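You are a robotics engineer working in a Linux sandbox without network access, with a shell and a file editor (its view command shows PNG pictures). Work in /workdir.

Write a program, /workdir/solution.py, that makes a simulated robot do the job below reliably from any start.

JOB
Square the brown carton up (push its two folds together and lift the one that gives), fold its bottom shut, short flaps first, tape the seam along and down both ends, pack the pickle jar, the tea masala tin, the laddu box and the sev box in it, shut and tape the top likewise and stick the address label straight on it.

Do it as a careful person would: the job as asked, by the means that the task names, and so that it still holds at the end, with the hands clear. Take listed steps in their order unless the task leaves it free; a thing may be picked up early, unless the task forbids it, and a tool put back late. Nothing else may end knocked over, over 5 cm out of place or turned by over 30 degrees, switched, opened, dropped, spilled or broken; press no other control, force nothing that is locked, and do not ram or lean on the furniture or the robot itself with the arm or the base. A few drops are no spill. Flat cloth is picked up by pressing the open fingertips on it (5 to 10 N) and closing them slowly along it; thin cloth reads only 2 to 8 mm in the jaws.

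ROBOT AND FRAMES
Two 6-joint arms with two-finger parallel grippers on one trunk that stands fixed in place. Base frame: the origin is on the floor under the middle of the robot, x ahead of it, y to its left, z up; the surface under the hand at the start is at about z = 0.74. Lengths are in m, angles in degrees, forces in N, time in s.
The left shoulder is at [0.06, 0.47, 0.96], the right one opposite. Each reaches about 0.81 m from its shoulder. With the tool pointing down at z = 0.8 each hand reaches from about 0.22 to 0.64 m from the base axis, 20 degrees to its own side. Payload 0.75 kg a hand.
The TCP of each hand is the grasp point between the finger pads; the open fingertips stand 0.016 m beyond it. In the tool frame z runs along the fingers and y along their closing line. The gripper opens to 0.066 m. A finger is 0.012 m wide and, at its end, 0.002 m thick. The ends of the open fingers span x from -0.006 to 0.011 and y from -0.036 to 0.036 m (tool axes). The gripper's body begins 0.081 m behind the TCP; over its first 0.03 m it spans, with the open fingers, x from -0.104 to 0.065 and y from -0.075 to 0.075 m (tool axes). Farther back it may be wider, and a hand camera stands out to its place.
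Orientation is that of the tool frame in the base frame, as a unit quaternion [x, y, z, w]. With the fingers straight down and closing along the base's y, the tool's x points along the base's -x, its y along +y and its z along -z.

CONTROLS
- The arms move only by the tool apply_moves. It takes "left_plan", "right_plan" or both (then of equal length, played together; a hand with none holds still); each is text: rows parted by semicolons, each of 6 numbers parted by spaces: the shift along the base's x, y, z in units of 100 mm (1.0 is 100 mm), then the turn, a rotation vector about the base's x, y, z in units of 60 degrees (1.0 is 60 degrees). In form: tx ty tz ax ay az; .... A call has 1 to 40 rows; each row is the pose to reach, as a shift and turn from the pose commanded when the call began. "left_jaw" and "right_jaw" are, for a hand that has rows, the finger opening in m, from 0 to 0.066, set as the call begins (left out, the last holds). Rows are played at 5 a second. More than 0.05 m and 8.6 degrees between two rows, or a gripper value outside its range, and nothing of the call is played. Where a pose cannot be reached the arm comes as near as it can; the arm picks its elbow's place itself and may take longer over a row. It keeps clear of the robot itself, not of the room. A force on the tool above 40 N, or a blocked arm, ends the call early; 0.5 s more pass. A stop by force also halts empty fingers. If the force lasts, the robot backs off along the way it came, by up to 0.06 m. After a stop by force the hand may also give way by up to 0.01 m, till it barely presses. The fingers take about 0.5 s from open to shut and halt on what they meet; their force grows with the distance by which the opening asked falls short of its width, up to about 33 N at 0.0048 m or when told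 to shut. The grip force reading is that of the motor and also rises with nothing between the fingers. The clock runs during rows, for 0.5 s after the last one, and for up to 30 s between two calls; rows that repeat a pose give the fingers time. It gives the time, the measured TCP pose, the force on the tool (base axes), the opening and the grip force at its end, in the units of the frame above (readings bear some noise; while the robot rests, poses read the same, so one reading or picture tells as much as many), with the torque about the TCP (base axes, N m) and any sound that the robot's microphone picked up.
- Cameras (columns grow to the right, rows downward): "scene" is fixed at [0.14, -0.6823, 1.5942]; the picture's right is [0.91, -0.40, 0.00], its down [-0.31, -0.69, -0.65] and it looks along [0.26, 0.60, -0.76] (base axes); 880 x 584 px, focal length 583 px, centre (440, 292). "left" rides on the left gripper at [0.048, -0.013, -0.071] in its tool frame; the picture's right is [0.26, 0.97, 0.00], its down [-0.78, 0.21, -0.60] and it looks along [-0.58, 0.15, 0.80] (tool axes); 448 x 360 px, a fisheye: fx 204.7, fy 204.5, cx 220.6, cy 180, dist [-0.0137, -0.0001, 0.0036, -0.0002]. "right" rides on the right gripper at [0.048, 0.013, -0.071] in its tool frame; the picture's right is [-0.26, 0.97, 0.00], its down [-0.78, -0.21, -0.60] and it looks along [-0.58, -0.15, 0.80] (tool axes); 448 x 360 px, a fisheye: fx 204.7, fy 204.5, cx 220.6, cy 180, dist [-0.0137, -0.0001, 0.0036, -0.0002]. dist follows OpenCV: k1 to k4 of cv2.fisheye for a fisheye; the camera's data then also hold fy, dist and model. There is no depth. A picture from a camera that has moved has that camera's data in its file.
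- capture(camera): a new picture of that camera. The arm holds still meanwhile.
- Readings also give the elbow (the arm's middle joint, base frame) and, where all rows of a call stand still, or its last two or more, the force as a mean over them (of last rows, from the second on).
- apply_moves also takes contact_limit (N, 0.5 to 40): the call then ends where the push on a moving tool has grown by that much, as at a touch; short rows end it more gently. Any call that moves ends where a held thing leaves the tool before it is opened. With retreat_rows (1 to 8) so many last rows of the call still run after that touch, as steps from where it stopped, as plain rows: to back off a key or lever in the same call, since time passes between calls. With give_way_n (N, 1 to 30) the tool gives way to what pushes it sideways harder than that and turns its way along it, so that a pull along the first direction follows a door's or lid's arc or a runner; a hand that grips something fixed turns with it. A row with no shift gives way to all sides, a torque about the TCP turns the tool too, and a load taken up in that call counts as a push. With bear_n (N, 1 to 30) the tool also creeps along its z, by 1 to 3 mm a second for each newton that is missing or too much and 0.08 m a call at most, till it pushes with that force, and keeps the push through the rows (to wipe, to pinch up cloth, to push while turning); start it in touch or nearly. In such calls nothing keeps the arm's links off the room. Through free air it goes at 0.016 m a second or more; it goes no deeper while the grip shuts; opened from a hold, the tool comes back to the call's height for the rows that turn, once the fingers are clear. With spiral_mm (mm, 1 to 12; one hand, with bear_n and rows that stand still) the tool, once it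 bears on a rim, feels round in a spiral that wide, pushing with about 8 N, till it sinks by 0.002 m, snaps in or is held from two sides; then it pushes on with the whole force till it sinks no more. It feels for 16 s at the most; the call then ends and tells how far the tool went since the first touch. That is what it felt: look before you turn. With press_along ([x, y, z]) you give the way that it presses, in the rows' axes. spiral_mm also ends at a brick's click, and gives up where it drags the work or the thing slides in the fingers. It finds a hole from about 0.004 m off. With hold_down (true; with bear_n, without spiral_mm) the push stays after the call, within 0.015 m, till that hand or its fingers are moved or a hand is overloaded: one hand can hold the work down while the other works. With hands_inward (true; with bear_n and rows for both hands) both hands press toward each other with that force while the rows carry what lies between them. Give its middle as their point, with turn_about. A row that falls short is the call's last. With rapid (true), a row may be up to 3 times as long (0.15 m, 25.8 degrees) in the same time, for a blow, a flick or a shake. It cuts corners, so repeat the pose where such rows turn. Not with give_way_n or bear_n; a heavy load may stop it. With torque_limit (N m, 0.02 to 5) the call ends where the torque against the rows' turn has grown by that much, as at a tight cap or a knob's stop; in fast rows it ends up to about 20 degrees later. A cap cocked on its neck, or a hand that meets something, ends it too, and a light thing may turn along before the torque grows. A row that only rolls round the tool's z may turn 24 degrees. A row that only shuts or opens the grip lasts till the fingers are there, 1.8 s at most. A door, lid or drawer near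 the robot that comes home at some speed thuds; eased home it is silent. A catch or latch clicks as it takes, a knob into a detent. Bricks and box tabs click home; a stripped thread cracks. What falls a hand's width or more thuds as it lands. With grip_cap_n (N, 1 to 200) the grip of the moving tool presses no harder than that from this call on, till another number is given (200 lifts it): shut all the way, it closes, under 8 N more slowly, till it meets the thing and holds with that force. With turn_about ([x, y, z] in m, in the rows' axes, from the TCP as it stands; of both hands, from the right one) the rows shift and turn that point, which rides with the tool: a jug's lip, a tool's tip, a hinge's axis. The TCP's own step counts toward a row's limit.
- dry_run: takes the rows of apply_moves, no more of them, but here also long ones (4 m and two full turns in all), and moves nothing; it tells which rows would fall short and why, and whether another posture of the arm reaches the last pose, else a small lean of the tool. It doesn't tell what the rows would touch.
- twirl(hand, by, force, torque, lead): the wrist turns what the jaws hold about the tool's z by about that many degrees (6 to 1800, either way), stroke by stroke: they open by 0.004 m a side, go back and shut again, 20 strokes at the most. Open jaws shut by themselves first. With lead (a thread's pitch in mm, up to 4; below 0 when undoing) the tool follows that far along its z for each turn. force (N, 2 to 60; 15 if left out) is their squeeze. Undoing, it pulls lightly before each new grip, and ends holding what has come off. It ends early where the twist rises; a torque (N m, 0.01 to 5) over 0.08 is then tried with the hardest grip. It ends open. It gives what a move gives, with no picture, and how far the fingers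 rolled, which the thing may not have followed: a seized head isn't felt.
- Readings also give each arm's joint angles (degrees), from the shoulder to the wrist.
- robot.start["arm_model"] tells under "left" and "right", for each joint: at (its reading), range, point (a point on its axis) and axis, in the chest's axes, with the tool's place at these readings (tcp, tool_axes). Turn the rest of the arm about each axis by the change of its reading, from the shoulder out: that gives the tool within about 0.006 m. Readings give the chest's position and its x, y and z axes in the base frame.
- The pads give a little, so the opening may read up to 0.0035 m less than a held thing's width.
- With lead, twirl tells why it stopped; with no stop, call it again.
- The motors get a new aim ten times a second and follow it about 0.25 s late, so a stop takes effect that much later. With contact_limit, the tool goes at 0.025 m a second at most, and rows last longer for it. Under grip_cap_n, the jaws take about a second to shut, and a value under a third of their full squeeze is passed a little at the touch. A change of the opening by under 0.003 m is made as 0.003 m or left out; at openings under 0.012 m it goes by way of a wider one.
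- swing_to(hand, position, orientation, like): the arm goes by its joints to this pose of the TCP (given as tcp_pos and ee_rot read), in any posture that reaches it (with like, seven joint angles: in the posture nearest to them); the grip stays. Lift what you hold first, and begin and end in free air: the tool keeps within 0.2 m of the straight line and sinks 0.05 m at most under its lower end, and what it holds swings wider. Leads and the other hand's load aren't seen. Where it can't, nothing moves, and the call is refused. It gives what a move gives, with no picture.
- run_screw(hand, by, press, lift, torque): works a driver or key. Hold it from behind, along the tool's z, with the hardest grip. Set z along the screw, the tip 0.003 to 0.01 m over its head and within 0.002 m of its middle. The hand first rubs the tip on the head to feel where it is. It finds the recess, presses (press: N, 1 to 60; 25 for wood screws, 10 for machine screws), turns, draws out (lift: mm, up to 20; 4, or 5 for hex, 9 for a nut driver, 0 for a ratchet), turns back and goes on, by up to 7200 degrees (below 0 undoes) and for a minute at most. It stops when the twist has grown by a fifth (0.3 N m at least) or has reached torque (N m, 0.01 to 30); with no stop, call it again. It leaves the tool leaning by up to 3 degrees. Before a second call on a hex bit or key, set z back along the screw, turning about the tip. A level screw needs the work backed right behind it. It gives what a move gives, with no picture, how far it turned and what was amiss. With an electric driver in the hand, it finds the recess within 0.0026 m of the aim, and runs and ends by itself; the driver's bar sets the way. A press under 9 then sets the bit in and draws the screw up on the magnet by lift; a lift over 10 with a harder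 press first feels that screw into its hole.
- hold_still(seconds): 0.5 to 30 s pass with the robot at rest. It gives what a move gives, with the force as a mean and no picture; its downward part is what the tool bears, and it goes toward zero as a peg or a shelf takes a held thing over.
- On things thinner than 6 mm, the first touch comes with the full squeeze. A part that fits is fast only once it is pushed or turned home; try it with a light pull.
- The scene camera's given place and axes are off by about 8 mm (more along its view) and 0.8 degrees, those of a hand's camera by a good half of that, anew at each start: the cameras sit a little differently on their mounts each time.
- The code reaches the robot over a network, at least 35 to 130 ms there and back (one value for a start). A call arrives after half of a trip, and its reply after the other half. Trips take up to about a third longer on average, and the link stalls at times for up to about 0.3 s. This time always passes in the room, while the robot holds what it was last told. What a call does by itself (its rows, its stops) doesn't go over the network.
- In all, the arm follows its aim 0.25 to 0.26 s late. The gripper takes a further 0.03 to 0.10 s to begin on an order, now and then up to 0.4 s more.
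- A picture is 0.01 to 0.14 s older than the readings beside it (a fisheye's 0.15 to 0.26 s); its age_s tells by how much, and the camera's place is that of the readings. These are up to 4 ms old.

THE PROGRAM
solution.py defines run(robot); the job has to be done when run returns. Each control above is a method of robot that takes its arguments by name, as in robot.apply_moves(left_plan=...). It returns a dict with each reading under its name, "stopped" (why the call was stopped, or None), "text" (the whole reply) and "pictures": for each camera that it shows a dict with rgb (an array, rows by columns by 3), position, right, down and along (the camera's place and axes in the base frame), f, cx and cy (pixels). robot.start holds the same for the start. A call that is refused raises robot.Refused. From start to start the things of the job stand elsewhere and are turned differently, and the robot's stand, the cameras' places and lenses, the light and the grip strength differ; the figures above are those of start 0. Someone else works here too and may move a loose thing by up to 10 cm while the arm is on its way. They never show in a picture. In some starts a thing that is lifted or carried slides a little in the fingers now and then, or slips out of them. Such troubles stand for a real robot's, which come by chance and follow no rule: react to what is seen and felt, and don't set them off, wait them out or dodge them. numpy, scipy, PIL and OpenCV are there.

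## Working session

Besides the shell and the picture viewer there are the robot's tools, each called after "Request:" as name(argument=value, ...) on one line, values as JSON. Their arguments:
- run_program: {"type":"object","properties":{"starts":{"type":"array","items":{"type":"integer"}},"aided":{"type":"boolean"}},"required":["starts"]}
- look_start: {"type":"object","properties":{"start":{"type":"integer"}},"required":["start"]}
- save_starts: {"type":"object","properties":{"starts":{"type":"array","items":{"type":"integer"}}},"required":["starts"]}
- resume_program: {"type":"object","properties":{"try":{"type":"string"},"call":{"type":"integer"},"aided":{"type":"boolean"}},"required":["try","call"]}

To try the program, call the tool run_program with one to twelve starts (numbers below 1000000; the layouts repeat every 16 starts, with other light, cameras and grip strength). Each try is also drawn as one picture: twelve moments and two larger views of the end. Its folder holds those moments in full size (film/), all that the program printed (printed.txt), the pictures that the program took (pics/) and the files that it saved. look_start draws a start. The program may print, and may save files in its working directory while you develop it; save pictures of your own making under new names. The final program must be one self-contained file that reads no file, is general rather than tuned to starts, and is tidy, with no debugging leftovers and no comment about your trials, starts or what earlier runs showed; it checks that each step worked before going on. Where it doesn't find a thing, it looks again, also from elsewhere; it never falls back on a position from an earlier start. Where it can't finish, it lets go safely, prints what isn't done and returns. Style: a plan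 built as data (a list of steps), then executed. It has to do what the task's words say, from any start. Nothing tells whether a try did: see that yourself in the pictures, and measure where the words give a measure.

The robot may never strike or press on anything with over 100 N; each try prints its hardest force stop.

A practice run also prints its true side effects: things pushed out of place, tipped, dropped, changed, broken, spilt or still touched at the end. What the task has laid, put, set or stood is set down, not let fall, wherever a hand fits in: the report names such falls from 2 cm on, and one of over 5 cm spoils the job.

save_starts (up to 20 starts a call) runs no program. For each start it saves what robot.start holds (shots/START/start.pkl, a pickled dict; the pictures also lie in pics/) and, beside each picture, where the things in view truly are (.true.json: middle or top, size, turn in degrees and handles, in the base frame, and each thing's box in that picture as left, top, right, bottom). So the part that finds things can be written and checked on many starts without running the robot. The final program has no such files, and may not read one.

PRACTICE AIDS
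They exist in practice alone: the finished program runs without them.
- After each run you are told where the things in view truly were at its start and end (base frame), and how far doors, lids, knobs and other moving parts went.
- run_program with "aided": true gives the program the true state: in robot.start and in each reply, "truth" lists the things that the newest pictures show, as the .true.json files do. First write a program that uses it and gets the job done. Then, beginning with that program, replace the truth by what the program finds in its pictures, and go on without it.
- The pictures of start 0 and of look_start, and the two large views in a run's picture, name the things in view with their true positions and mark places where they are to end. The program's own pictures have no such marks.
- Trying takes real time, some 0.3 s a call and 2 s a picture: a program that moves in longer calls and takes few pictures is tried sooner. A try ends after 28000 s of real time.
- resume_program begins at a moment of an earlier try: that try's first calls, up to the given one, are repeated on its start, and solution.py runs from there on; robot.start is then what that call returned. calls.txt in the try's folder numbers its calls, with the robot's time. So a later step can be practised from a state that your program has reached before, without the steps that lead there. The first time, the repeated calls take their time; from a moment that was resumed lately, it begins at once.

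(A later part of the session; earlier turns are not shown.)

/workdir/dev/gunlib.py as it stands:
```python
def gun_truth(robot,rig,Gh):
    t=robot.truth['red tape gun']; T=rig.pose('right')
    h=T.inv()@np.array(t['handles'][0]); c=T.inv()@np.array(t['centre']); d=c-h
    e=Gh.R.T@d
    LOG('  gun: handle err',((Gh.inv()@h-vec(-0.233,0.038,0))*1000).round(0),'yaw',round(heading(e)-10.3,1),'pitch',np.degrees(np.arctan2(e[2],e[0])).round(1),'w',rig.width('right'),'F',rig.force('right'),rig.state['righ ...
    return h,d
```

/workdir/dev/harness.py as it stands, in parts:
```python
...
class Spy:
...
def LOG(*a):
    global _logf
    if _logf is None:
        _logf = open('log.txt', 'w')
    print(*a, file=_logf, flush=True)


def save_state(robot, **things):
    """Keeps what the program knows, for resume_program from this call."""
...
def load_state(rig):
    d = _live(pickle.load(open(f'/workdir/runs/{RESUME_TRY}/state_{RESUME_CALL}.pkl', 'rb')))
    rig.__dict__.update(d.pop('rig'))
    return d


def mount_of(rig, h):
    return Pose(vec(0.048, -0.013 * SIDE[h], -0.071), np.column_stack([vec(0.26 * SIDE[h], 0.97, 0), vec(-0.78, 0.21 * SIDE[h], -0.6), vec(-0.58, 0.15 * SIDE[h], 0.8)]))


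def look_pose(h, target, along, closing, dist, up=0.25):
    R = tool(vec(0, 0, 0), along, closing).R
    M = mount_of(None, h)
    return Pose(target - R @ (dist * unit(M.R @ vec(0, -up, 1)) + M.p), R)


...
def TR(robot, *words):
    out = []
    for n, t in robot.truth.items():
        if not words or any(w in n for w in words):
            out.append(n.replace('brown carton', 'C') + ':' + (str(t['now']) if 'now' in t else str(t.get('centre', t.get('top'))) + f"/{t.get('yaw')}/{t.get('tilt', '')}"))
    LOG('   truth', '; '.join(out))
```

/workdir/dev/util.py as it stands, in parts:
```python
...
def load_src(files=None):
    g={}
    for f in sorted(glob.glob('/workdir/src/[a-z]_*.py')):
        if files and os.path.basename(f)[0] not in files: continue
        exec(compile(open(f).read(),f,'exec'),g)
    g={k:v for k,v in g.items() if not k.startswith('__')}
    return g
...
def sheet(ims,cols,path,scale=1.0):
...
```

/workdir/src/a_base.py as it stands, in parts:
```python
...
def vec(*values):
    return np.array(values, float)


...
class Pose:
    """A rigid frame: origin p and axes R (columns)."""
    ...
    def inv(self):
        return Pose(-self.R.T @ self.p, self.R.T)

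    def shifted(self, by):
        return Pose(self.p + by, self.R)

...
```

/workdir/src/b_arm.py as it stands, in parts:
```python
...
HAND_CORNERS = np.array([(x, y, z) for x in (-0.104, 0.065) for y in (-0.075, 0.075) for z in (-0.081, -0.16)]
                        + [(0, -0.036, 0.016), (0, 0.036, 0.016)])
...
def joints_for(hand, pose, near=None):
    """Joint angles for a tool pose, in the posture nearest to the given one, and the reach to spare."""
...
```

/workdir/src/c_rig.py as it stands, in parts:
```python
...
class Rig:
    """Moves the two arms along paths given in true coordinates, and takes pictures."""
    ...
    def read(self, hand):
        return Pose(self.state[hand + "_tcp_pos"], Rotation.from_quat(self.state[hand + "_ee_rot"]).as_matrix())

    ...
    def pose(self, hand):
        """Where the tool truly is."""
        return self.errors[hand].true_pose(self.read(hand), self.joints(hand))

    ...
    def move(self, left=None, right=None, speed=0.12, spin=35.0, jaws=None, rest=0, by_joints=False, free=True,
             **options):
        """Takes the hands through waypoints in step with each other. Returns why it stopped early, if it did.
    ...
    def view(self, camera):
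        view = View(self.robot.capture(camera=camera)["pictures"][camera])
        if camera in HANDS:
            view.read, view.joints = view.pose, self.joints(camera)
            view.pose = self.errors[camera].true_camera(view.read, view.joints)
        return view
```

```bash
cd /workdir; cat dev/harness.py dev/mk.py dev/e_4.py dev/e_5.py dev/show.py dev/gunlib.py
```

```text
# ================= dev harness (not in the final program)
import pickle, json, time, traceback, os, sys
np.set_printoptions(precision=4, suppress=True, linewidth=200)


class Spy:
    def __init__(self, robot):
        self._r = robot
        self.start = robot.start
        self.Refused = robot.Refused
        self.n = globals().get('RESUME_CALL', 0)
        self.last = robot.start
        self.truth = {t['name']: t for t in robot.start.get('truth', [])}
        self.f = open('log.pkl', 'wb')
        self.tag = ''

    def __getattr__(self, name):
        def call(**kw):
            self.n += 1
            r = getattr(self._r, name)(**kw)
            if 'time_s' in r and 'left_tcp_pos' in r:
                self.last = r
            for t in r.get('truth', []) or []:
                self.truth[t['name']] = t
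            rec = {k: v for k, v in r.items() if k != 'pictures'}
            pickle.dump(dict(n=self.n, name=name, kw=kw, reply=rec, tag=self.tag,
                             state={k: v for k, v in self.last.items() if k not in ('pictures', 'text', 'truth', 'arm_model')}), self.f)
            self.f.flush()
            if r.get('stopped'):
                LOG(f'  [{self.n}] stopped:', r['stopped'])
            extra = {k: v for k, v in r.items() if any(w in k for w in ('sound', 'heard', 'short', 'note'))}
            if extra:
                LOG(f'  [{self.n}]', extra)
            return r
        return call


_logf = None


def LOG(*a):
    global _logf
    if _logf is None:
        _logf = open('log.txt', 'w')
    print(*a, file=_logf, flush=True)


def save_state(robot, **things):
    """Keeps what the program knows, for resume_program from this call."""
    def enc(o):
        if isinstance(o, Rig):
            return {k: v for k, v in o.__dict__.items() if k not in ('robot', 'state')}
        return o
    import copyreg
    sys.modules['solmod'] = _module()
    pickle.dump({k: _plain(enc(v)) for k, v in things.items()}, open(f'state_{robot.n}.pkl', 'wb'))
    LOG('== state saved at call', robot.n, robot.tag, 't', robot.last['time_s'])


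def _module():
    import types
    return types.ModuleType('solmod')


def _plain(o):
    if isinstance(o, dict):
        return {k: _plain(v) for k, v in o.items()}
    if isinstance(o, (list, tuple)):
        return type(o)(_plain(v) for v in o)
    if hasattr(o, '__dict__') and type(o).__name__ in globals() and not isinstance(o, np.ndarray):
        return {'__cls__': type(o).__name__, **{k: _plain(v) for k, v in o.__dict__.items() if k not in ('robot', 'state', 'rig')}}
    return o


def _live(o):
    if isinstance(o, dict):
        d = {k: _live(v) for k, v in o.items() if k != '__cls__'}
        if '__cls__' in o:
            obj = object.__new__(globals()[o['__cls__']]); obj.__dict__.update(d); return obj
        return d
    if isinstance(o, (list, tuple)):
        return type(o)(_live(v) for v in o)
    return o


def load_state(rig):
    d = _live(pickle.load(open(f'/workdir/runs/{RESUME_TRY}/state_{RESUME_CALL}.pkl', 'rb')))
    rig.__dict__.update(d.pop('rig'))
    return d


def mount_of(rig, h):
    return Pose(vec(0.048, -0.013 * SIDE[h], -0.071), np.column_stack([vec(0.26 * SIDE[h], 0.97, 0), vec(-0.78, 0.21 * SIDE[h], -0.6), vec(-0.58, 0.15 * SIDE[h], 0.8)]))


def look_pose(h, target, along, closing, dist, up=0.25):
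    R = tool(vec(0, 0, 0), along, closing).R
    M = mount_of(None, h)
    return Pose(target - R @ (dist * unit(M.R @ vec(0, -up, 1)) + M.p), R)


_oldview = Rig.view


def _view(self, camera):
    v = _oldview(self, camera)
    os.makedirs('v', exist_ok=True)
    pickle.dump(_plain(v), open(f'v/{self.robot.n:04d}_{camera}.pkl', 'wb'))
    return v


Rig.view = _view


def TR(robot, *words):
    out = []
    for n, t in robot.truth.items():
        if not words or any(w in n for w in words):
            out.append(n.replace('brown carton', 'C') + ':' + (str(t['now']) if 'now' in t else str(t.get('centre', t.get('top'))) + f"/{t.get('yaw')}/{t.get('tilt', '')}"))
    LOG('   truth', '; '.join(out))
import sys,glob
src=''.join(open(f).read() for f in sorted(glob.glob('/workdir/src/[a-z]_*.py')))
if len(sys.argv)>1:
    src+=open('/workdir/dev/harness.py').read()+'\n\n'
    for a in sys.argv[2:]: src+=a+'\n'
    src+=open(sys.argv[1]).read()
open('/workdir/solution.py','w').write(src)
compile(src,'solution.py','exec')
def run(robot):
    robot=Spy(robot); rig=Rig(robot); S=load_state(rig); C=S['C']
    u,v=C.R[:,0],C.R[:,1]
    W={'left':-0.002,'right':0.033}
    def pad(h,p,a,s_=0):
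        s=SIDE[h]
        R=turn(v,-a*s); T=tool(p,R@-Z,R@-u)
        return T.shifted(T.R@vec(0,-s*W[h],s_-0.016))
    def tips(): return np.array([C.inv()@(rig.pose(h)@vec(0,SIDE[h]*W[h],0.016)) for h in HANDS])
    def show(): rig.view('right'); LOG((tips()*1000).round(1).tolist()); TR(robot,'left wall','inside')
    bias=np.zeros(2)
    def pair(th,sq,lift,both=0):
        d=0.14*(1-np.cos(np.radians(th)))*0.6
        F=vec(0.035+d+0.14*np.cos(np.radians(th))-sq,0,0.004+lift+both+bias[1]+0.14*np.sin(np.radians(th)))
        return (pad('left',C@vec(-0.175+d+sq,0,0.004+both+bias[0]+max(0,th-90)*0.001),np.clip(th-45,32,65)),
                pad('right',C@F,np.interp(th,[0,20,90],[15,28,45]),np.interp(th,[15,40,90],[0,0.012,0.03])))
    def go(part,**k):
        P=[pair(*x) for x in part]
        return rig.move(left=[p[0] for p in P],right=[p[1] for p in P],**k)
    bias=S['bias']
    for part in (((2,0.007,0.002),(7,0.008,0.003),(9,0.015,0.004)),((9,0.021,0.005),),((13,0.012,0.003),),
                 ((20,0.006,0.002),(30,0.004,0)),((40,0.003,0),(50,0.003,0),(60,0.002,0)),((70,0.002,0),(80,0.002,0),(90,0.002,0)),((100,0.002,0),(110,0.002,0))):
        go(part,speed=0.03,rest=2,free=False); show(); rig.view('scene')
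        save_state(robot,rig=rig,C=C,bias=bias)
        if robot.truth['brown carton left wall']['now']<3 and part[0][0]>2: return
    rig.move(right=[pair(a,0,0)[1] for a in (100,90,80,70,60)],speed=0.05,rest=1)
    rig.view('scene');show()
    rig.state=robot.hold_still(seconds=5); show()
exec(open('/workdir/dev/gunlib.py').read())
def run(robot):
    robot=Spy(robot); rig=Rig(robot); S=load_state(rig); C=S['C']
    G=flat_pose(0.446,-0.28,-7,0.769)@Pose((0.139,-0.055,0))
    H=G@tool(vec(-0.188,0.038,-0.006),turn(Y,-30)@-Z,-Y)
    Gh=H.inv()@G
    def gun(): rig.view('right'); return gun_truth(robot,rig,Gh)
    LOG(joints_for('right',H))
    rig.move(right=H.ahead(-0.12),by_joints=True,speed=0.2,spin=40,jaws={'right':0.05})
    rig.move(right=H.ahead(-0.04),rest=1); rig.move(right=H,speed=0.05,rest=1); gun()
    rig.move(jaws={'right':0},rest=5,free=False); gun()
    rig.move(right=H.shifted(Z*0.03),speed=0.04,rest=2); gun()
    rig.move(right=H.shifted(Z*0.15),speed=0.08,rest=2); h,d=gun()
    e=Gh.R.T@d; Gh=Gh@Pose((-0.188,0.038,0),turn(Y,-np.degrees(np.arctan2(e[2],e[0]))))@Pose((0.188,-0.038,0))
    Gh=Gh.shifted(h-Gh@vec(-0.233,0.038,0)); gun()
    def at(p,lean,trav=-X):
        x=-Z*np.cos(np.radians(lean))-trav*np.sin(np.radians(lean)); z=np.cross(Z,trav)
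        return Pose(p,np.column_stack([x,np.cross(z,x),z]))@Gh.inv()
    P=vec(0.46,-0.08,0.83)
    LOG(joints_for('right',at(P,0)))
    rig.move(right=rig.goal('right').shifted(Z*0.1))
    rig.move(right=at(P,0),by_joints=True,speed=0.1,spin=25,rest=2); gun(); rig.view('scene')
    save_state(robot,rig=rig,C=C,G=G,Gh=Gh)
    rig.move(right=at(P+Z*0.03,40),speed=0.1,spin=25,rest=2); gun()
    rig.move(right=at(P+Z*0.06,75),speed=0.1,spin=25,rest=2); gun(); rig.view('scene')
    rig.move(right=at(P,0),speed=0.1,spin=25,rest=2); gun()
# usage: show.py [run] [first] [last] [cols] [scale] ; contact sheet of the program's pictures
from util import *
import argparse
p=argparse.ArgumentParser(); p.add_argument('-r',default=None); p.add_argument('-a',type=int,default=0); p.add_argument('-b',type=int,default=99999)
p.add_argument('-c',type=int,default=4); p.add_argument('-s',type=float,default=1.0); p.add_argument('-k',default=''); p.add_argument('-crop',default=None); p.add_argument('-n',default=None); p.add_argument('-o',default='a')
a=p.parse_args()
run=lastrun() if a.r is None else sorted(glob.glob('/workdir/runs/'+a.r+'*'))[0]
ims=[]
for f in sorted(glob.glob(run+'/v/*.pkl')):
    name=os.path.basename(f)[:-4]; n=int(name[:4])
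    if a.a<=n<=a.b and a.k in name and (a.n is None or n in map(int,a.n.split(','))):
        im=pickle.load(open(f,'rb'))['rgb']
        if 'scene' in name:
            if a.crop: x0,y0,x1,y1=map(int,a.crop.split(',')); im=im[y0:y1,x0:x1]
            k=min(448/im.shape[1],360/im.shape[0])*a.s
        else: k=a.s
        im=cv2.resize(im,None,fx=k,fy=k,interpolation=cv2.INTER_CUBIC if k>1 else cv2.INTER_AREA)
        cv2.putText(im,name,(3,12),0,0.45,(255,255,0),1); ims.append(im)
sheet(ims,a.c,f'/workdir/tmp/{a.o}.png'); print(run,len(ims))
def gun_truth(robot,rig,Gh):
    t=robot.truth['red tape gun']; T=rig.pose('right')
    h=T.inv()@np.array(t['handles'][0]); c=T.inv()@np.array(t['centre']); d=c-h
    e=Gh.R.T@d
    LOG('  gun: handle err',((Gh.inv()@h-vec(-0.233,0.038,0))*1000).round(0),'yaw',round(heading(e)-10.3,1),'pitch',np.degrees(np.arctan2(e[2],e[0])).round(1),'w',rig.width('right'),'F',rig.force('right'),rig.state['right_torque'])
    return h,d
```

View /workdir/start0/pics/000_scene.png

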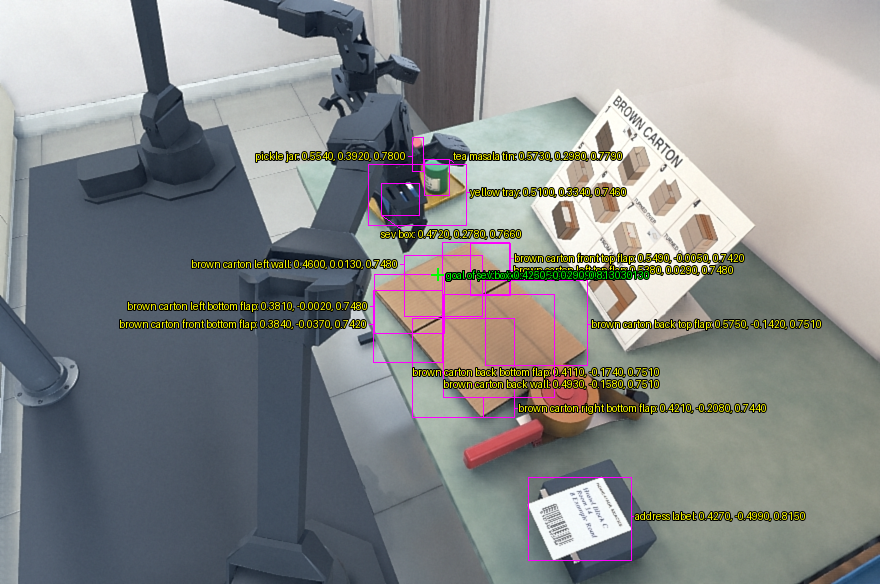

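```bash
cd /workdir; cat dev/util.py; ls shots/1 shots/1/pics; python3 -c "
import json
d=json.load(open('shots/1/pics/000_scene.true.json'))
for t in (d if isinstance(d,list) else d.get('things',d)): print(t)
"; cat runs/019_start1/log.txt | tail -30
```

```text
import sys,json,pickle,glob,os
sys.path.insert(0,'/workdir/src')
import numpy as np, cv2
from PIL import Image
np.set_printoptions(precision=4,suppress=True,linewidth=200)
def load_src(files=None):
    g={}
    for f in sorted(glob.glob('/workdir/src/[a-z]_*.py')):
        if files and os.path.basename(f)[0] not in files: continue
        exec(compile(open(f).read(),f,'exec'),g)
    g={k:v for k,v in g.items() if not k.startswith('__')}
    return g
def loadpic(path):
    d=json.load(open(path[:-4]+'.json')); d['rgb']=np.array(Image.open(path).convert('RGB')); return d
def truth(start):
    T={}
    for c in ['scene','left','right']:
        for t in json.load(open(f'/workdir/shots/{start}/pics/000_{c}.true.json'))['things']: T[t['name']]=t
    return T
def sheet(ims,cols,path,scale=1.0):
    ims=[np.array(Image.open(i).convert('RGB')) if isinstance(i,str) else i for i in ims]
    ims=[cv2.resize(i,None,fx=scale,fy=scale,interpolation=cv2.INTER_CUBIC if scale>1 else cv2.INTER_AREA) if scale!=1 else i for i in ims]
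    h=max(i.shape[0] for i in ims); w=max(i.shape[1] for i in ims)
    rows=(len(ims)+cols-1)//cols
    W=np.zeros((rows*h,cols*w,3),np.uint8)
    for k,i in enumerate(ims):
        if i.ndim==2: i=np.dstack([i]*3)
        W[k//cols*h:k//cols*h+i.shape[0],k%cols*w:k%cols*w+i.shape[1]]=i
    Image.fromarray(W).save(path)
def draw(view,segs,s=2,col=(0,255,0),im=None,pose=None):
    if im is None: im=cv2.resize(view.rgb,None,fx=s,fy=s,interpolation=cv2.INTER_CUBIC)
    for a,b in segs:
        P=np.linspace(a,b,12); q=(view.project(P,pose)+0.5)*s-0.5
        cv2.polylines(im,[np.round(np.clip(q,-1e4,1e4)*16).astype(np.int32)],False,col,1,cv2.LINE_AA,4)
    return im
def lastrun(k=1): return sorted(glob.glob('/workdir/runs/*'),key=lambda p:(int(os.path.basename(p).split('_')[0]),os.path.getmtime(p)))[-k]
def live(o,G):
    if isinstance(o,dict):
        d={k:live(v,G) for k,v in o.items() if k!='__cls__'}
        if '__cls__' in o:
            obj=object.__new__(G[o['__cls__']]); obj.__dict__.update(d); return obj
        return d
    if isinstance(o,(list,tuple)): return type(o)(live(v,G) for v in o)
    return o
def views(run,G):
    return {os.path.basename(f)[:-4]:live(pickle.load(open(f,'rb')),G) for f in sorted(glob.glob(run+'/v/*.pkl'))}
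shots/1:
pics
start.pkl

shots/1/pics:
000_left.json
000_left.png
000_left.true.json
000_right.json
000_right.png
000_right.true.json
000_scene.json
000_scene.png
000_scene.true.json
{'name': 'brown carton', 'centre': [0.427, 0.05, 0.742], 'size': [0.21, 0.096, 0.004], 'yaw': -91.0, 'tilt': 0, 'foot_top_z': [0.74, 0.743], 'box': [377, 316, 446, 322]}
{'name': 'pickle jar', 'centre': [0.53, 0.464, 0.78], 'size': [0.052, 0.052, 0.072], 'yaw': -54.0, 'tilt': 0, 'foot_top_z': [0.744, 0.816], 'box': [278, 476, 331, 547]}
{'name': 'brown carton inside', 'top': [0.384, 0.051, 0.813], 'size': [0.198, 0.128], 'yaw': -91.0}
{'name': 'tea masala tin', 'centre': [0.576, 0.379, 0.779], 'size': [0.056, 0.056, 0.07], 'yaw': -68.0, 'tilt': 0, 'foot_top_z': [0.744, 0.814], 'box': [246, 405, 303, 477]}
{'name': 'laddu box', 'centre': [0.44, 0.415, 0.764], 'size': [0.05, 0.085, 0.04], 'yaw': -59.0, 'tilt': 0, 'foot_top_z': [0.744, 0.784], 'box': [347, 436, 434, 520]}
{'name': 'sev box', 'centre': [0.486, 0.33, 0.766], 'size': [0.045, 0.08, 0.045], 'yaw': -59.0, 'tilt': 0, 'foot_top_z': [0.744, 0.789], 'box': [319, 377, 396, 450]}
{'name': 'address label', 'centre': [0.382, -0.46, 0.815], 'size': [0.076, 0.114, 0.0], 'yaw': -82.0, 'tilt': 0, 'foot_top_z': [0.814, 0.816], 'box': [418, 52, 453, 73]}
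{'name': 'brown carton back bottom flap', 'centre': [0.34, -0.088, 0.751], 'handles': [[0.312, -0.121, 0.751]], 'moves': 'turns', 'axis': [-0.02, -1.0, 0.0], 'pivot': [0.376, -0.089, 0.751], 'now': 0.0, 'shut_open': [90.0, 0.0], 'box': [448, 171, 493, 251]}
{'name': 'brown carton front bottom flap', 'centre': [0.343, 0.052, 0.742], 'handles': [[0.316, 0.087, 0.742]], 'moves': 'turns', 'axis': [0.02, 1.0, 0.0], 'pivot': [0.378, 0.051, 0.742], 'now': 0.0, 'shut_open': [90.0, 0.0], 'box': [445, 249, 495, 322]}
{'name': 'brown carton back wall', 'centre': [0.424, -0.09, 0.751], 'moves': 'turns', 'axis': [-1.0, 0.02, 0.0], 'pivot': [0.422, -0.194, 0.749], 'now': 178.0, 'shut_open': [90.0, 0.0], 'box': [385, 167, 451, 250]}
{'name': 'brown carton left bottom flap', 'centre': [0.347, 0.087, 0.748], 'handles': [[0.32, 0.065, 0.749]], 'moves': 'turns', 'axis': [-0.02, -1.0, 0.03], 'pivot': [0.383, 0.086, 0.748], 'now': 0.0, 'shut_open': [90.0, 0.0], 'box': [442, 250, 492, 320]}
{'name': 'brown carton left wall', 'centre': [0.427, 0.085, 0.748], 'moves': 'turns', 'axis': [-1.0, 0.02, 0.0], 'pivot': [0.426, 0.015, 0.749], 'now': 2.0, 'shut_open': [90.0, 0.0], 'box': [380, 247, 446, 320]}
{'name': 'brown carton back top flap', 'centre': [0.508, -0.091, 0.751], 'handles': [[0.535, -0.092, 0.751]], 'moves': 'turns', 'axis': [0.02, 1.0, 0.0], 'pivot': [0.472, -0.09, 0.751], 'now': 0.0, 'shut_open': [90.0, 0.0], 'box': [342, 167, 397, 247]}
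{'name': 'brown carton front top flap', 'centre': [0.51, 0.049, 0.742], 'handles': [[0.538, 0.048, 0.742]], 'moves': 'turns', 'axis': [-0.02, -1.0, 0.0], 'pivot': [0.475, 0.049, 0.742], 'now': 0.0, 'shut_open': [90.0, 0.0], 'box': [329, 246, 385, 317]}
{'name': 'brown carton left top flap', 'centre': [0.507, 0.084, 0.748], 'handles': [[0.534, 0.083, 0.748]], 'moves': 'turns', 'axis': [0.02, 1.0, -0.03], 'pivot': [0.471, 0.085, 0.748], 'now': 0.0, 'shut_open': [90.0, 0.0], 'box': [331, 247, 389, 316]}
{'name': 'yellow tray', 'centre': [0.505, 0.395, 0.746], 'size': [0.2, 0.22, 0.012], 'yaw': -62.0, 'tilt': 0, 'foot_top_z': [0.74, 0.752], 'box': [226, 375, 455, 584]}
(array([ 39.0009,  24.4568, 130.8113, -82.5778,  21.267 , -56.0714]), np.float64(0.30098223993803075))
   mv 40 ('r', [-1, 0, 6, -1, 1, -1], [1, 3, -1])
   mv 41 ('r', [0, 1, 2, 0, 0, 0], [-2, 0, 1])
   mv 42 ('r', [-1, 0, -1, 0, 0, 0], [-2, 0, 2])
  gun: handle err [2. 1. 1.] yaw -0.4 pitch 0.1 w 0.0496 F [-1.8 -0.2  2.2] [-0.06, -0.01, -0.07]
   mv 44 ('r', [1, 1, 0, 0, 0, 0], [-3, 0, 1])
  gun: handle err [ 2. -7.  1.] yaw 1.0 pitch 0.1 w 0.0221 F [-2.6 -0.2  1.4] [-0.06, -0.02, 0.01]
   mv 46 ('r', [0, -1, -3, 0, 0, 0], [1, 1, -6])
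  gun: handle err [ 5. -5.  9.] yaw -0.6 pitch -8.8 w 0.0219 F [ 0.7  0.6 -5.8] [-0.04, 0.23, -0.03]
   mv 48 ('r', [-2, 2, -3, 0, 0, 0], [0, 0, -7])
  gun: handle err [ 9. -6. 17.] yaw 0.2 pitch -18.2 w 0.0218 F [ 0.5 -0.2 -6.7] [0.03, 0.27, 0.03]
  gun: handle err [ 0. -0. -0.] yaw -0.3 pitch 0.0 w 0.0218 F [ 0.5 -0.2 -6.7] [0.03, 0.27, 0.03]
(array([ 31.062 ,  34.1827,  56.6486,  37.6407,  69.2243, -66.3605]), np.float64(0.04696953694538697))
   mv 51 ('r', [0, 1, -1, 0, 0, 1], [1, 0, -6])
   mv 52 ('r', [3, -2, -10, -3, 2, -1], [-7, -3, -7])
  gun: handle err [5. 4. 8.] yaw -0.1 pitch 0.8 w 0.0218 F [-6.9 -3.4 -6.7] [0.04, 0.02, 0.02]
== state saved at call 54  t 88.8
   mv 55 ('r', [-2, 1, 2, 0, 0, 1], [4, 3, -3])
  gun: handle err [3. 4. 5.] yaw 0.0 pitch 1.2 w 0.0218 F [ 3.5  2.9 -3. ] [-0.05, 0.38, 0.02]
```

```bash
cd /workdir; cat > dev/e_6.py <<'EOF'
exec(open('/workdir/dev/gunlib.py').read())
def run(robot):
    robot=Spy(robot); rig=Rig(robot); S=load_state(rig); C=S['C']; Gh=S['Gh']
    def at(p,lean,trav=-X):
        x=-Z*np.cos(np.radians(lean))-trav*np.sin(np.radians(lean)); z=np.cross(Z,trav)
        return Pose(p,np.column_stack([x,np.cross(z,x),z]))@Gh.inv()
    def show(tag):
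        rig.view('left'); LOG(tag, robot.n, 'roller',(rig.pose('right')@Gh).p, robot.last['text'][-300:] if 0 else ''); gun_truth(robot,rig,Gh)
    L=look_pose('left',vec(0.43,-0.08,0.78),vec(0.0,-0.6,-0.8),X,0.16,0.0)
    LOG(L.p,L.R,joints_for('left',L))
    L=look_pose('left',vec(0.43,-0.08,0.78),vec(0.0,-0.5,-0.86),-X,0.16,0.0)
    LOG(L.p,L.R,joints_for('left',L))
    L=look_pose('left',vec(0.43,-0.08,0.78),vec(0.0,-0.5,-0.86),X,0.16,0.0)
    rig.move(left=L.shifted(Z*0.1),by_joints=True,speed=0.15,jaws={'left':0.066}); rig.move(left=L,rest=2); show('start')
    z0=0.7645
    rig.move(right=at(vec(0.48,-0.08,z0+0.02),0),speed=0.05,rest=2); show('above')
    save_state(robot,rig=rig,C=C,Gh=Gh)
    rig.move(right=at(vec(0.48,-0.08,z0-0.012),0),speed=0.03,rest=2,free=False); show('press')
    rig.move(right=at(vec(0.45,-0.08,z0-0.012),0),speed=0.03,rest=2,free=False); show('go')
    rig.move(right=at(vec(0.39,-0.08,z0-0.012),0),speed=0.03,rest=2,free=False); show('go')
    LOG(robot.last['text'])
    save_state(robot,rig=rig,C=C,Gh=Gh)
    rig.move(right=at(vec(0.37,-0.08,z0+0.02),0),speed=0.03,rest=2,free=False); show('lift')
    rig.move(right=at(vec(0.35,-0.08,z0+0.04),-30),speed=0.03,rest=2,free=False); show('tilt')
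    rig.view('scene'); TR(robot)
EOF
python3 dev/mk.py dev/e_6.py 'RESUME_CALL=54' "RESUME_TRY='019_start1'"
cd dev; python3 - <<'EOF'
from util import *
G=load_src(); globals().update(G)
exec(open('harness.py').read().split('def mount_of')[1].join(['def mount_of','']).split('_oldview')[0])
for al in (vec(0.0,-0.5,-0.86),vec(0,-0.8,-0.6)):
  for cl in (X,-X):
    L=look_pose('left',vec(0.43,-0.08,0.78),al,cl,0.16,0.0)
    print(al,cl,L.p,(L@mount_of(None,'left')).p,joints_for('left',L),(L@HAND_CORNERS)[:,2].min())
EOF
```

```text
[ 0.   -0.5  -0.86] [1. 0. 0.] [ 0.419  -0.0125  0.8068] [0.406  0.0646 0.844 ] (array([ 46.7915,  46.9692,  71.2275,  30.3032,  43.0004, -62.2218]), np.float64(0.08116136809426222)) 0.7929626347943578
[ 0.   -0.5  -0.86] [-1. -0. -0.] [ 0.441  -0.0901  0.8519] [ 0.454  -0.0959  0.9374] (array([ 50.348 ,  65.0995,  26.3857,  20.5804,  65.8415, 135.6418]), np.float64(0.005292598690805006)) 0.8380487776389276
[ 0.  -0.8 -0.6] [1. 0. 0.] [ 0.419  -0.0074  0.7784] [0.406  0.0782 0.7826] (array([  41.5061,   49.4551,   85.396 ,   85.0906,   36.9641, -118.0026]), np.float64(0.1225219034955784)) 0.7687614091626658
[ 0.  -0.8 -0.6] [-1. -0. -0.] [ 0.441  -0.0613  0.8501] [ 0.454  -0.0333  0.9311] (array([44.2753, 49.4631, 68.3077, 64.707 , 39.3109, 89.8074]), np.float64(0.07361462959766141)) 0.8155231405972838
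```

Request:
resume_program(try="019_start1", call=54, aided=true)

```text
start 1: the program ran to its end; ended at 111 s after 16 calls; force stops 0; side effects: tape gun is still touched; picture: runs/020_start1/film.png
truly, at the start (base frame, m): brown carton middle [0.427, 0.05, 0.742], turned -91.0 degrees; pickle jar middle [0.53, 0.464, 0.78], turned -54.0 degrees; brown carton inside top [0.384, 0.051, 0.813], turned -91.0 degrees; tea masala tin middle [0.576, 0.379, 0.779], turned -68.0 degrees; laddu box middle [0.44, 0.415, 0.764], turned -59.0 degrees; sev box middle [0.486, 0.33, 0.766], turned -59.0 degrees; address label middle [0.382, -0.46, 0.815], turned -82.0 degrees; brown carton back bottom flap middle [0.34, -0.088, 0.751], turned to 0.0 degrees (shut 90.0, open 0.0); brown carton front bottom flap middle [0.343, 0.052, 0.742], turned to 0.0 degrees (shut 90.0, open 0.0); brown carton back wall middle [0.424, -0.09, 0.751], turned to 178.0 degrees (shut 90.0, open 0.0); brown carton left bottom flap middle [0.347, 0.087, 0.748], turned to 0.0 degrees (shut 90.0, open 0.0); brown carton left wall middle [0.427, 0.085, 0.748], turned to 2.0 degrees (shut 90.0, open 0.0); brown carton back top flap middle [0.508, -0.091, 0.751], turned to 0.0 degrees (shut 90.0, open 0.0); brown carton front top flap middle [0.51, 0.049, 0.742], turned to 0.0 degrees (shut 90.0, open 0.0); brown carton left top flap middle [0.507, 0.084, 0.748], turned to 0.0 degrees (shut 90.0, open 0.0); yellow tray middle [0.505, 0.395, 0.746], turned -62.0 degrees
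truly, at the end (base frame, m): brown carton middle [0.398, 0.059, 0.742], turned -90.0 degrees; pickle jar middle [0.53, 0.464, 0.78], turned -54.0 degrees; brown carton inside top [0.356, 0.059, 0.813], turned -90.0 degrees; tea masala tin middle [0.576, 0.379, 0.779], turned -68.0 degrees; laddu box middle [0.44, 0.415, 0.764], turned -59.0 degrees; sev box middle [0.486, 0.33, 0.766], turned -59.0 degrees; address label middle [0.382, -0.46, 0.815], turned -82.0 degrees; red tape gun middle [0.47, -0.09, 0.896], turned -177.0 degrees; brown carton back wall middle [0.397, -0.081, 0.751], turned to 178.0 degrees (shut 90.0, open 0.0); brown carton back top flap middle [0.481, -0.082, 0.75], turned to 0.4 degrees (shut 90.0, open 0.0); brown carton front top flap middle [0.482, 0.058, 0.742], turned to 0.1 degrees (shut 90.0, open 0.0); brown carton left wall middle [0.398, 0.094, 0.748], turned to 2.0 degrees (shut 90.0, open 0.0); brown carton back bottom flap middle [0.314, -0.081, 0.751], turned to 0.0 degrees (shut 90.0, open 0.0); brown carton left top flap middle [0.478, 0.093, 0.748], turned to 0.0 degrees (shut 90.0, open 0.0); brown carton front bottom flap middle [0.314, 0.059, 0.742], turned to 0.1 degrees (shut 90.0, open 0.0); brown carton left bottom flap middle [0.318, 0.094, 0.748], turned to 0.0 degrees (shut 90.0, open 0.0)
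truly, parts that move: brown carton back bottom flap turns from 90 (shut) to 0 (open) degrees: 0 at the start, 0 to 0 on the way, 0 at the end; brown carton front bottom flap turns from 90 (shut) to 0 (open) degrees: 0 at the start, 0 to 0.1 on the way, 0.1 at the end; brown carton back wall turns from 90 (shut) to 0 (open) degrees: 178 at the start, 178 to 178 on the way, 178 at the end; brown carton left bottom flap turns from 90 (shut) to 0 (open) degrees: 0 at the start, 0 to 0 on the way, 0 at the end; brown carton left wall turns from 90 (shut) to 0 (open) degrees: 2 at the start, 2 to 2 on the way, 2 at the end; brown carton back top flap turns from 90 (shut) to 0 (open) degrees: 0 at the start, 0 to 0.5 on the way, 0.4 at the end; brown carton front top flap turns from 90 (shut) to 0 (open) degrees: 0 at the start, 0 to 0.1 on the way, 0.1 at the end; brown carton left top flap turns from 90 (shut) to 0 (open) degrees: 0 at the start, 0 to 0 on the way, 0 at the end
```

```bash
cd /workdir; cat runs/020_start1/log.txt; cat runs/020_start1/printed.txt; cd dev; python3 show.py -c 4
```

```text
[ 0.419  -0.0099  0.7987] [[ 0.   1.   0. ]
 [ 0.8  0.  -0.6]
 [-0.6  0.  -0.8]] (array([ 45.0853,  46.3558,  77.1153,  44.3738,  37.2838, -76.4753]), np.float64(0.09740983821217275))
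[ 0.441  -0.0901  0.8519] [[ 0.     -1.      0.    ]
 [-0.8645  0.     -0.5026]
 [ 0.5026  0.     -0.8645]] (array([ 50.348 ,  65.0995,  26.3857,  20.5804,  65.8415, 135.6418]), np.float64(0.005292598690805006))
   mv 55 ('l', [1, 0, -11, 0, 1, 0], [-3, 4, 0])
   mv 56 ('l', [-1, 0, -1, 0, 0, 0], [0, 0, 2])
start 57 roller [ 0.4594 -0.0912  0.8232] 
  gun: handle err [5. 4. 8.] yaw 0.2 pitch 0.2 w 0.0218 F [-4.2 -1.8 -4.9] [0.06, 0.05, 0.01]
   mv 58 ('r', [-1, -1, -4, 0, 0, 0], [2, 1, -2])
above 59 roller [ 0.4782 -0.0811  0.7808] 
  gun: handle err [5. 4. 8.] yaw 0.2 pitch 0.5 w 0.0218 F [ 1.6  0.7 -2.3] [-0.05, 0.16, 0.06]
== state saved at call 59  t 96.9
   mv 60 ('r', [2, 3, 16, 2, 0, -1], [4, 2, 10])
press 61 roller [ 0.4817 -0.0695  0.768 ] 
  gun: handle err [4. 5. 7.] yaw -0.7 pitch 1.9 w 0.0219 F [3.5 1.8 9.6] [0.02, 0.38, 0.01]
   mv 62 ('r', [1, 2, 17, 1, -1, 0], [7, 2, 1])
go 63 roller [ 0.4543 -0.0736  0.7683] 
  gun: handle err [4. 5. 6.] yaw -1.0 pitch 1.9 w 0.0219 F [6.6 2.2 1.1] [-0.05, 0.18, 0.07]
   mv 64 ('r', [10, -5, 17, 1, -2, -1], [11, 2, 0])
go 65 roller [ 0.406  -0.0801  0.7679] 
  gun: handle err [3. 5. 5.] yaw -1.3 pitch 2.1 w 0.0219 F [11.1  2.3  0.1] [0.03, 0.05, -0.05]
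time_s: 104.5
left_tcp_pos: [0.4129, -0.0238, 0.8098]
left_ee_rot: [0.68, 0.678, -0.196, 0.199]
left_ft_force: [-6.6, 0.8, 3.4]
left_mean force: [-6.38, 0.71, 2.63]
left_torque: [-0.32, -0.91, -0.2]
left_width: 0.0658
left_grip_force: 0.0
left_joint angles: [47.6, 46.8, 0.0, 71.8, 33.3, 41.1, -64.2]
left_elbow: [0.235, 0.278, 1.1219]
right_tcp_pos: [0.4411, -0.0811, 0.9572]
right_ee_rot: [-0.647, 0.674, 0.247, 0.256]
right_ft_force: [11.1, 2.3, 0.1]
right_mean force: [11.55, 2.19, -0.24]
right_torque: [0.03, 0.05, -0.05]
right_width: 0.0219
right_grip_force: 25.8
right_joint angles: [34.3, 23.5, 0.0, 87.0, 43.6, 50.8, -76.2]
right_elbow: [0.204, -0.372, 1.211]
right joints allow a turn about the tool's z of: [250.0, -90.0]
chest position: [0.0001, 0.0001, 0.96]
chest axes: [[1.0, 0.0, 0.0], [0.0, 1.0, 0.0], [0.0, 0.0, 1.0]]
== state saved at call 65  t 104.5
   mv 66 ('r', [1, -1, 4, 0, 0, 0], [4, 2, -4])
lift 67 roller [ 0.3722 -0.0825  0.788 ] 
  gun: handle err [3. 4. 5.] yaw -0.5 pitch 2.2 w 0.0219 F [ 4.1  1.7 -4.5] [0.08, 0.01, -0.05]
   mv 68 ('r', [1, 0, 5, 0, -1, -1], [-7, -3, -5])
tilt 69 roller [ 0.3528 -0.0781  0.8078] 
  gun: handle err [5. 5. 7.] yaw -0.6 pitch 2.1 w 0.0219 F [-6.8 -3.4 -5. ] [0.06, -0.2, -0.06]
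   truth C:[0.398, 0.059, 0.742]/-90.0/0; pickle jar:[0.53, 0.464, 0.78]/-54.0/0; C inside:[0.356, 0.059, 0.813]/-90.0/; tea masala tin:[0.576, 0.379, 0.779]/-68.0/0; laddu box:[0.44, 0.415, 0.764]/-59.0/0; sev box:[0.486, 0.33, 0.766]/-59.0/0; address label:[0.382, -0.46, 0.815]/-82.0/0; red tape gun:[0.47, -0.09, 0.896]/-177.0/88; C back top flap:0.4; C back wall:178.0; C front top flap:0.1; C left top flap:0.0; leaflet:[0.766, -0.044, 0.873]/-101.0/0; C back bottom flap:0.0; C left wall:2.0; yellow tray:[0.505, 0.395, 0.746]/-62.0/0; C front bottom flap:0.1; C left bottom flap:0.0
/workdir/runs/020_start1 8
```

View /workdir/tmp/a.png

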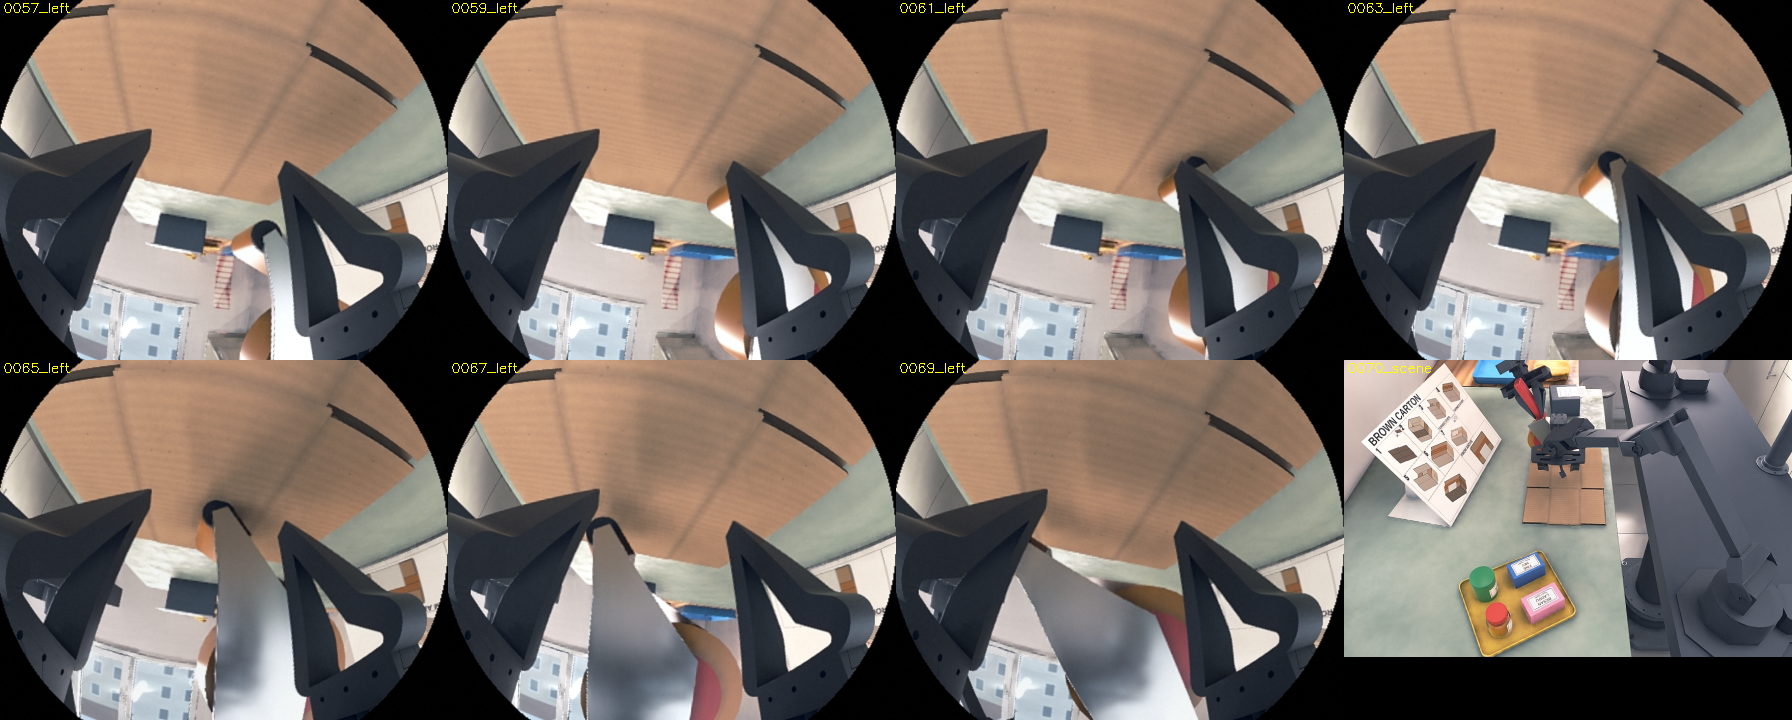

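```bash
cd /workdir/dev; python3 - <<'EOF'
from util import *
ims=[]
for n in (57,63,65,67):
    im=pickle.load(open(f'/workdir/runs/020_start1/v/{n:04d}_left.pkl','rb'))['rgb']
    ims.append(cv2.resize(im[::-1,::-1][40:300,90:330],None,fx=2,fy=2,interpolation=cv2.INTER_CUBIC))
sheet(ims,4,'/workdir/tmp/a.png')
EOF
ls /workdir/tmp /workdir/pics /workdir/runs/020_start1
```

```text
/workdir/pics:

/workdir/runs/020_start1:
calls.txt
film
film.png
log.pkl
log.txt
pics
printed.txt
solution.py
state_59.pkl
state_65.pkl
v

/workdir/tmp:
D.pkl
a.png
avg.npy
b.png
c.png
t.py
tab.py
```

View /workdir/tmp/a.png

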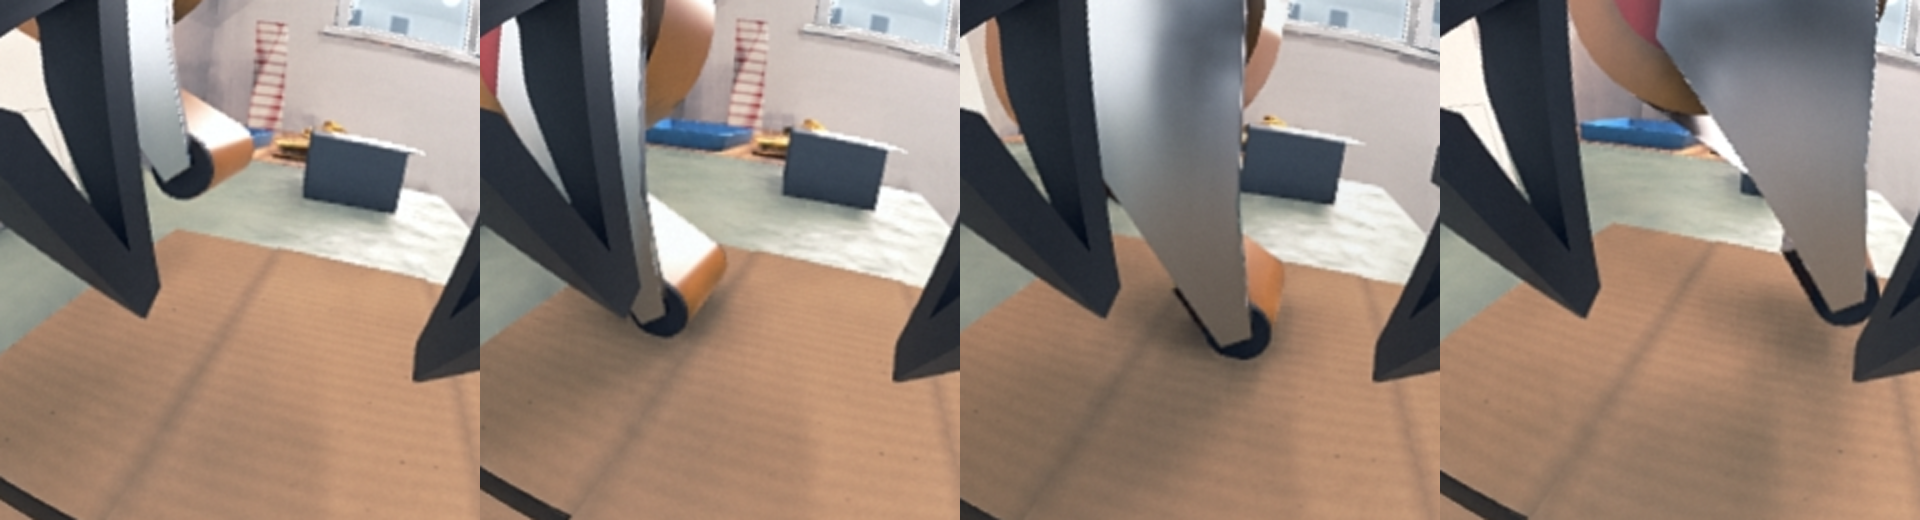

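View /workdir/runs/020_start1/film.png

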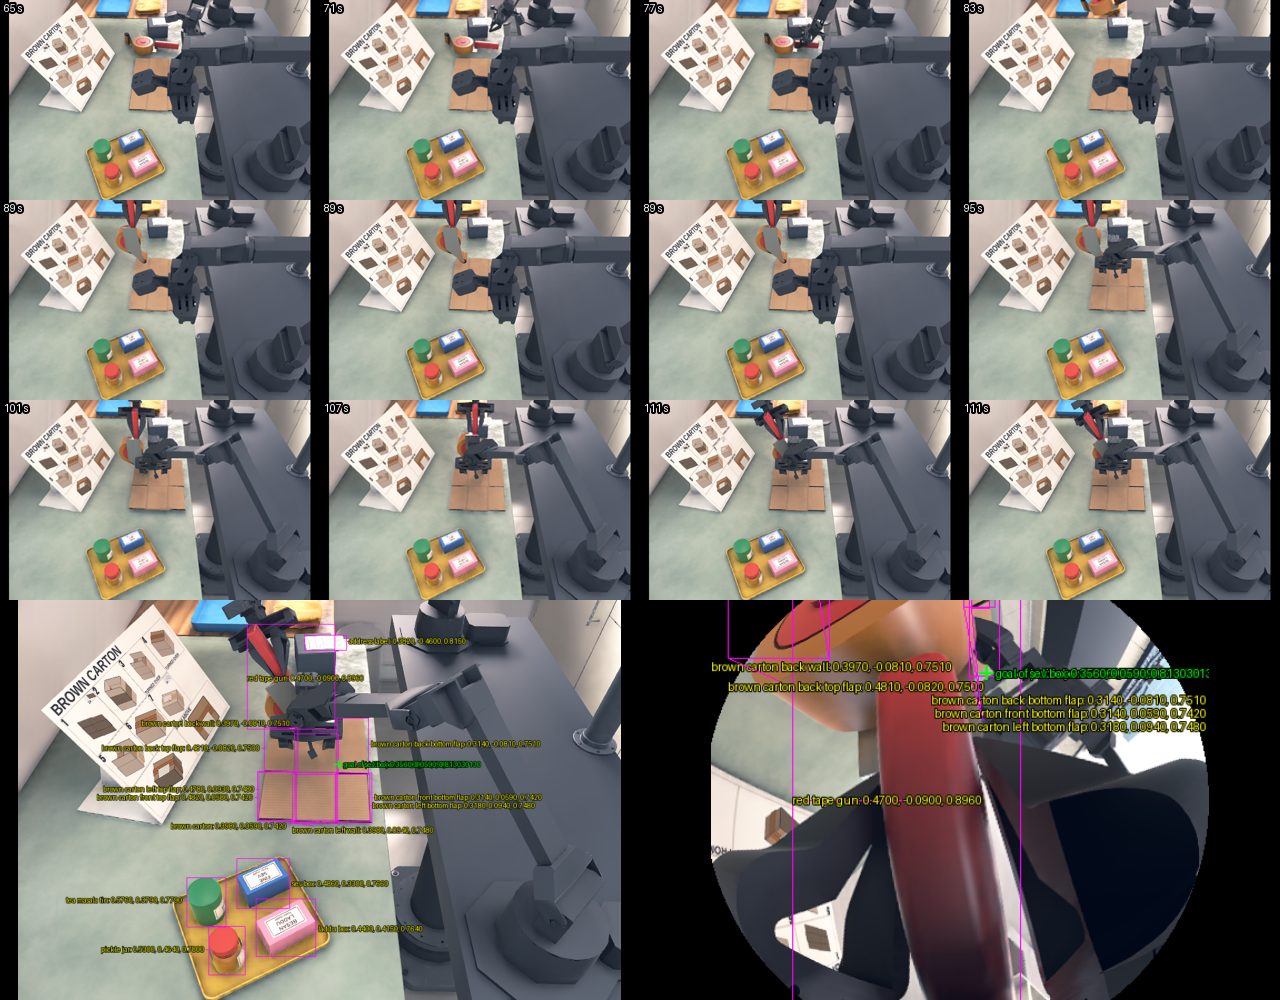

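```bash
cd /workdir; cat > dev/e_6.py <<'EOF'
exec(open('/workdir/dev/gunlib.py').read())
def run(robot):
    robot=Spy(robot); rig=Rig(robot); S=load_state(rig); C=S['C']; Gh=S['Gh']
    def at(p,lean,trav=-X):
        x=-Z*np.cos(np.radians(lean))-trav*np.sin(np.radians(lean)); z=np.cross(Z,trav)
        return Pose(p,np.column_stack([x,np.cross(z,x),z]))@Gh.inv()
    def show(tag):
        rig.view('left'); LOG(tag, robot.n, 'roller',(rig.pose('right')@Gh).p, robot.last['text'][-300:] if 0 else ''); gun_truth(robot,rig,Gh)
    z0=0.7645; a=50
    rig.move(right=at(vec(0.49,-0.08,z0+0.03),a),speed=0.05,spin=20,rest=2); show('above')
    rig.move(right=at(vec(0.49,-0.08,z0-0.015),a),speed=0.03,rest=2,free=False); show('press')
    rig.move(right=at(vec(0.46,-0.08,z0-0.015),a),speed=0.03,rest=2,free=False); show('go')
    rig.move(right=at(vec(0.41,-0.08,z0-0.02),a),speed=0.03,rest=2,free=False); show('go')
    save_state(robot,rig=rig,C=C,Gh=Gh)
    rig.move(right=at(vec(0.39,-0.08,z0-0.02),20),speed=0.03,spin=15,rest=2,free=False); show('go')
    rig.move(right=at(vec(0.37,-0.08,z0+0.02),0),speed=0.03,rest=2,free=False); show('lift')
    rig.move(right=at(vec(0.35,-0.08,z0+0.04),-30),speed=0.03,rest=2,free=False); show('tilt')
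    rig.view('scene')
EOF
python3 dev/mk.py dev/e_6.py 'RESUME_CALL=59' "RESUME_TRY='020_start1'"
```

```text
(no output)
```

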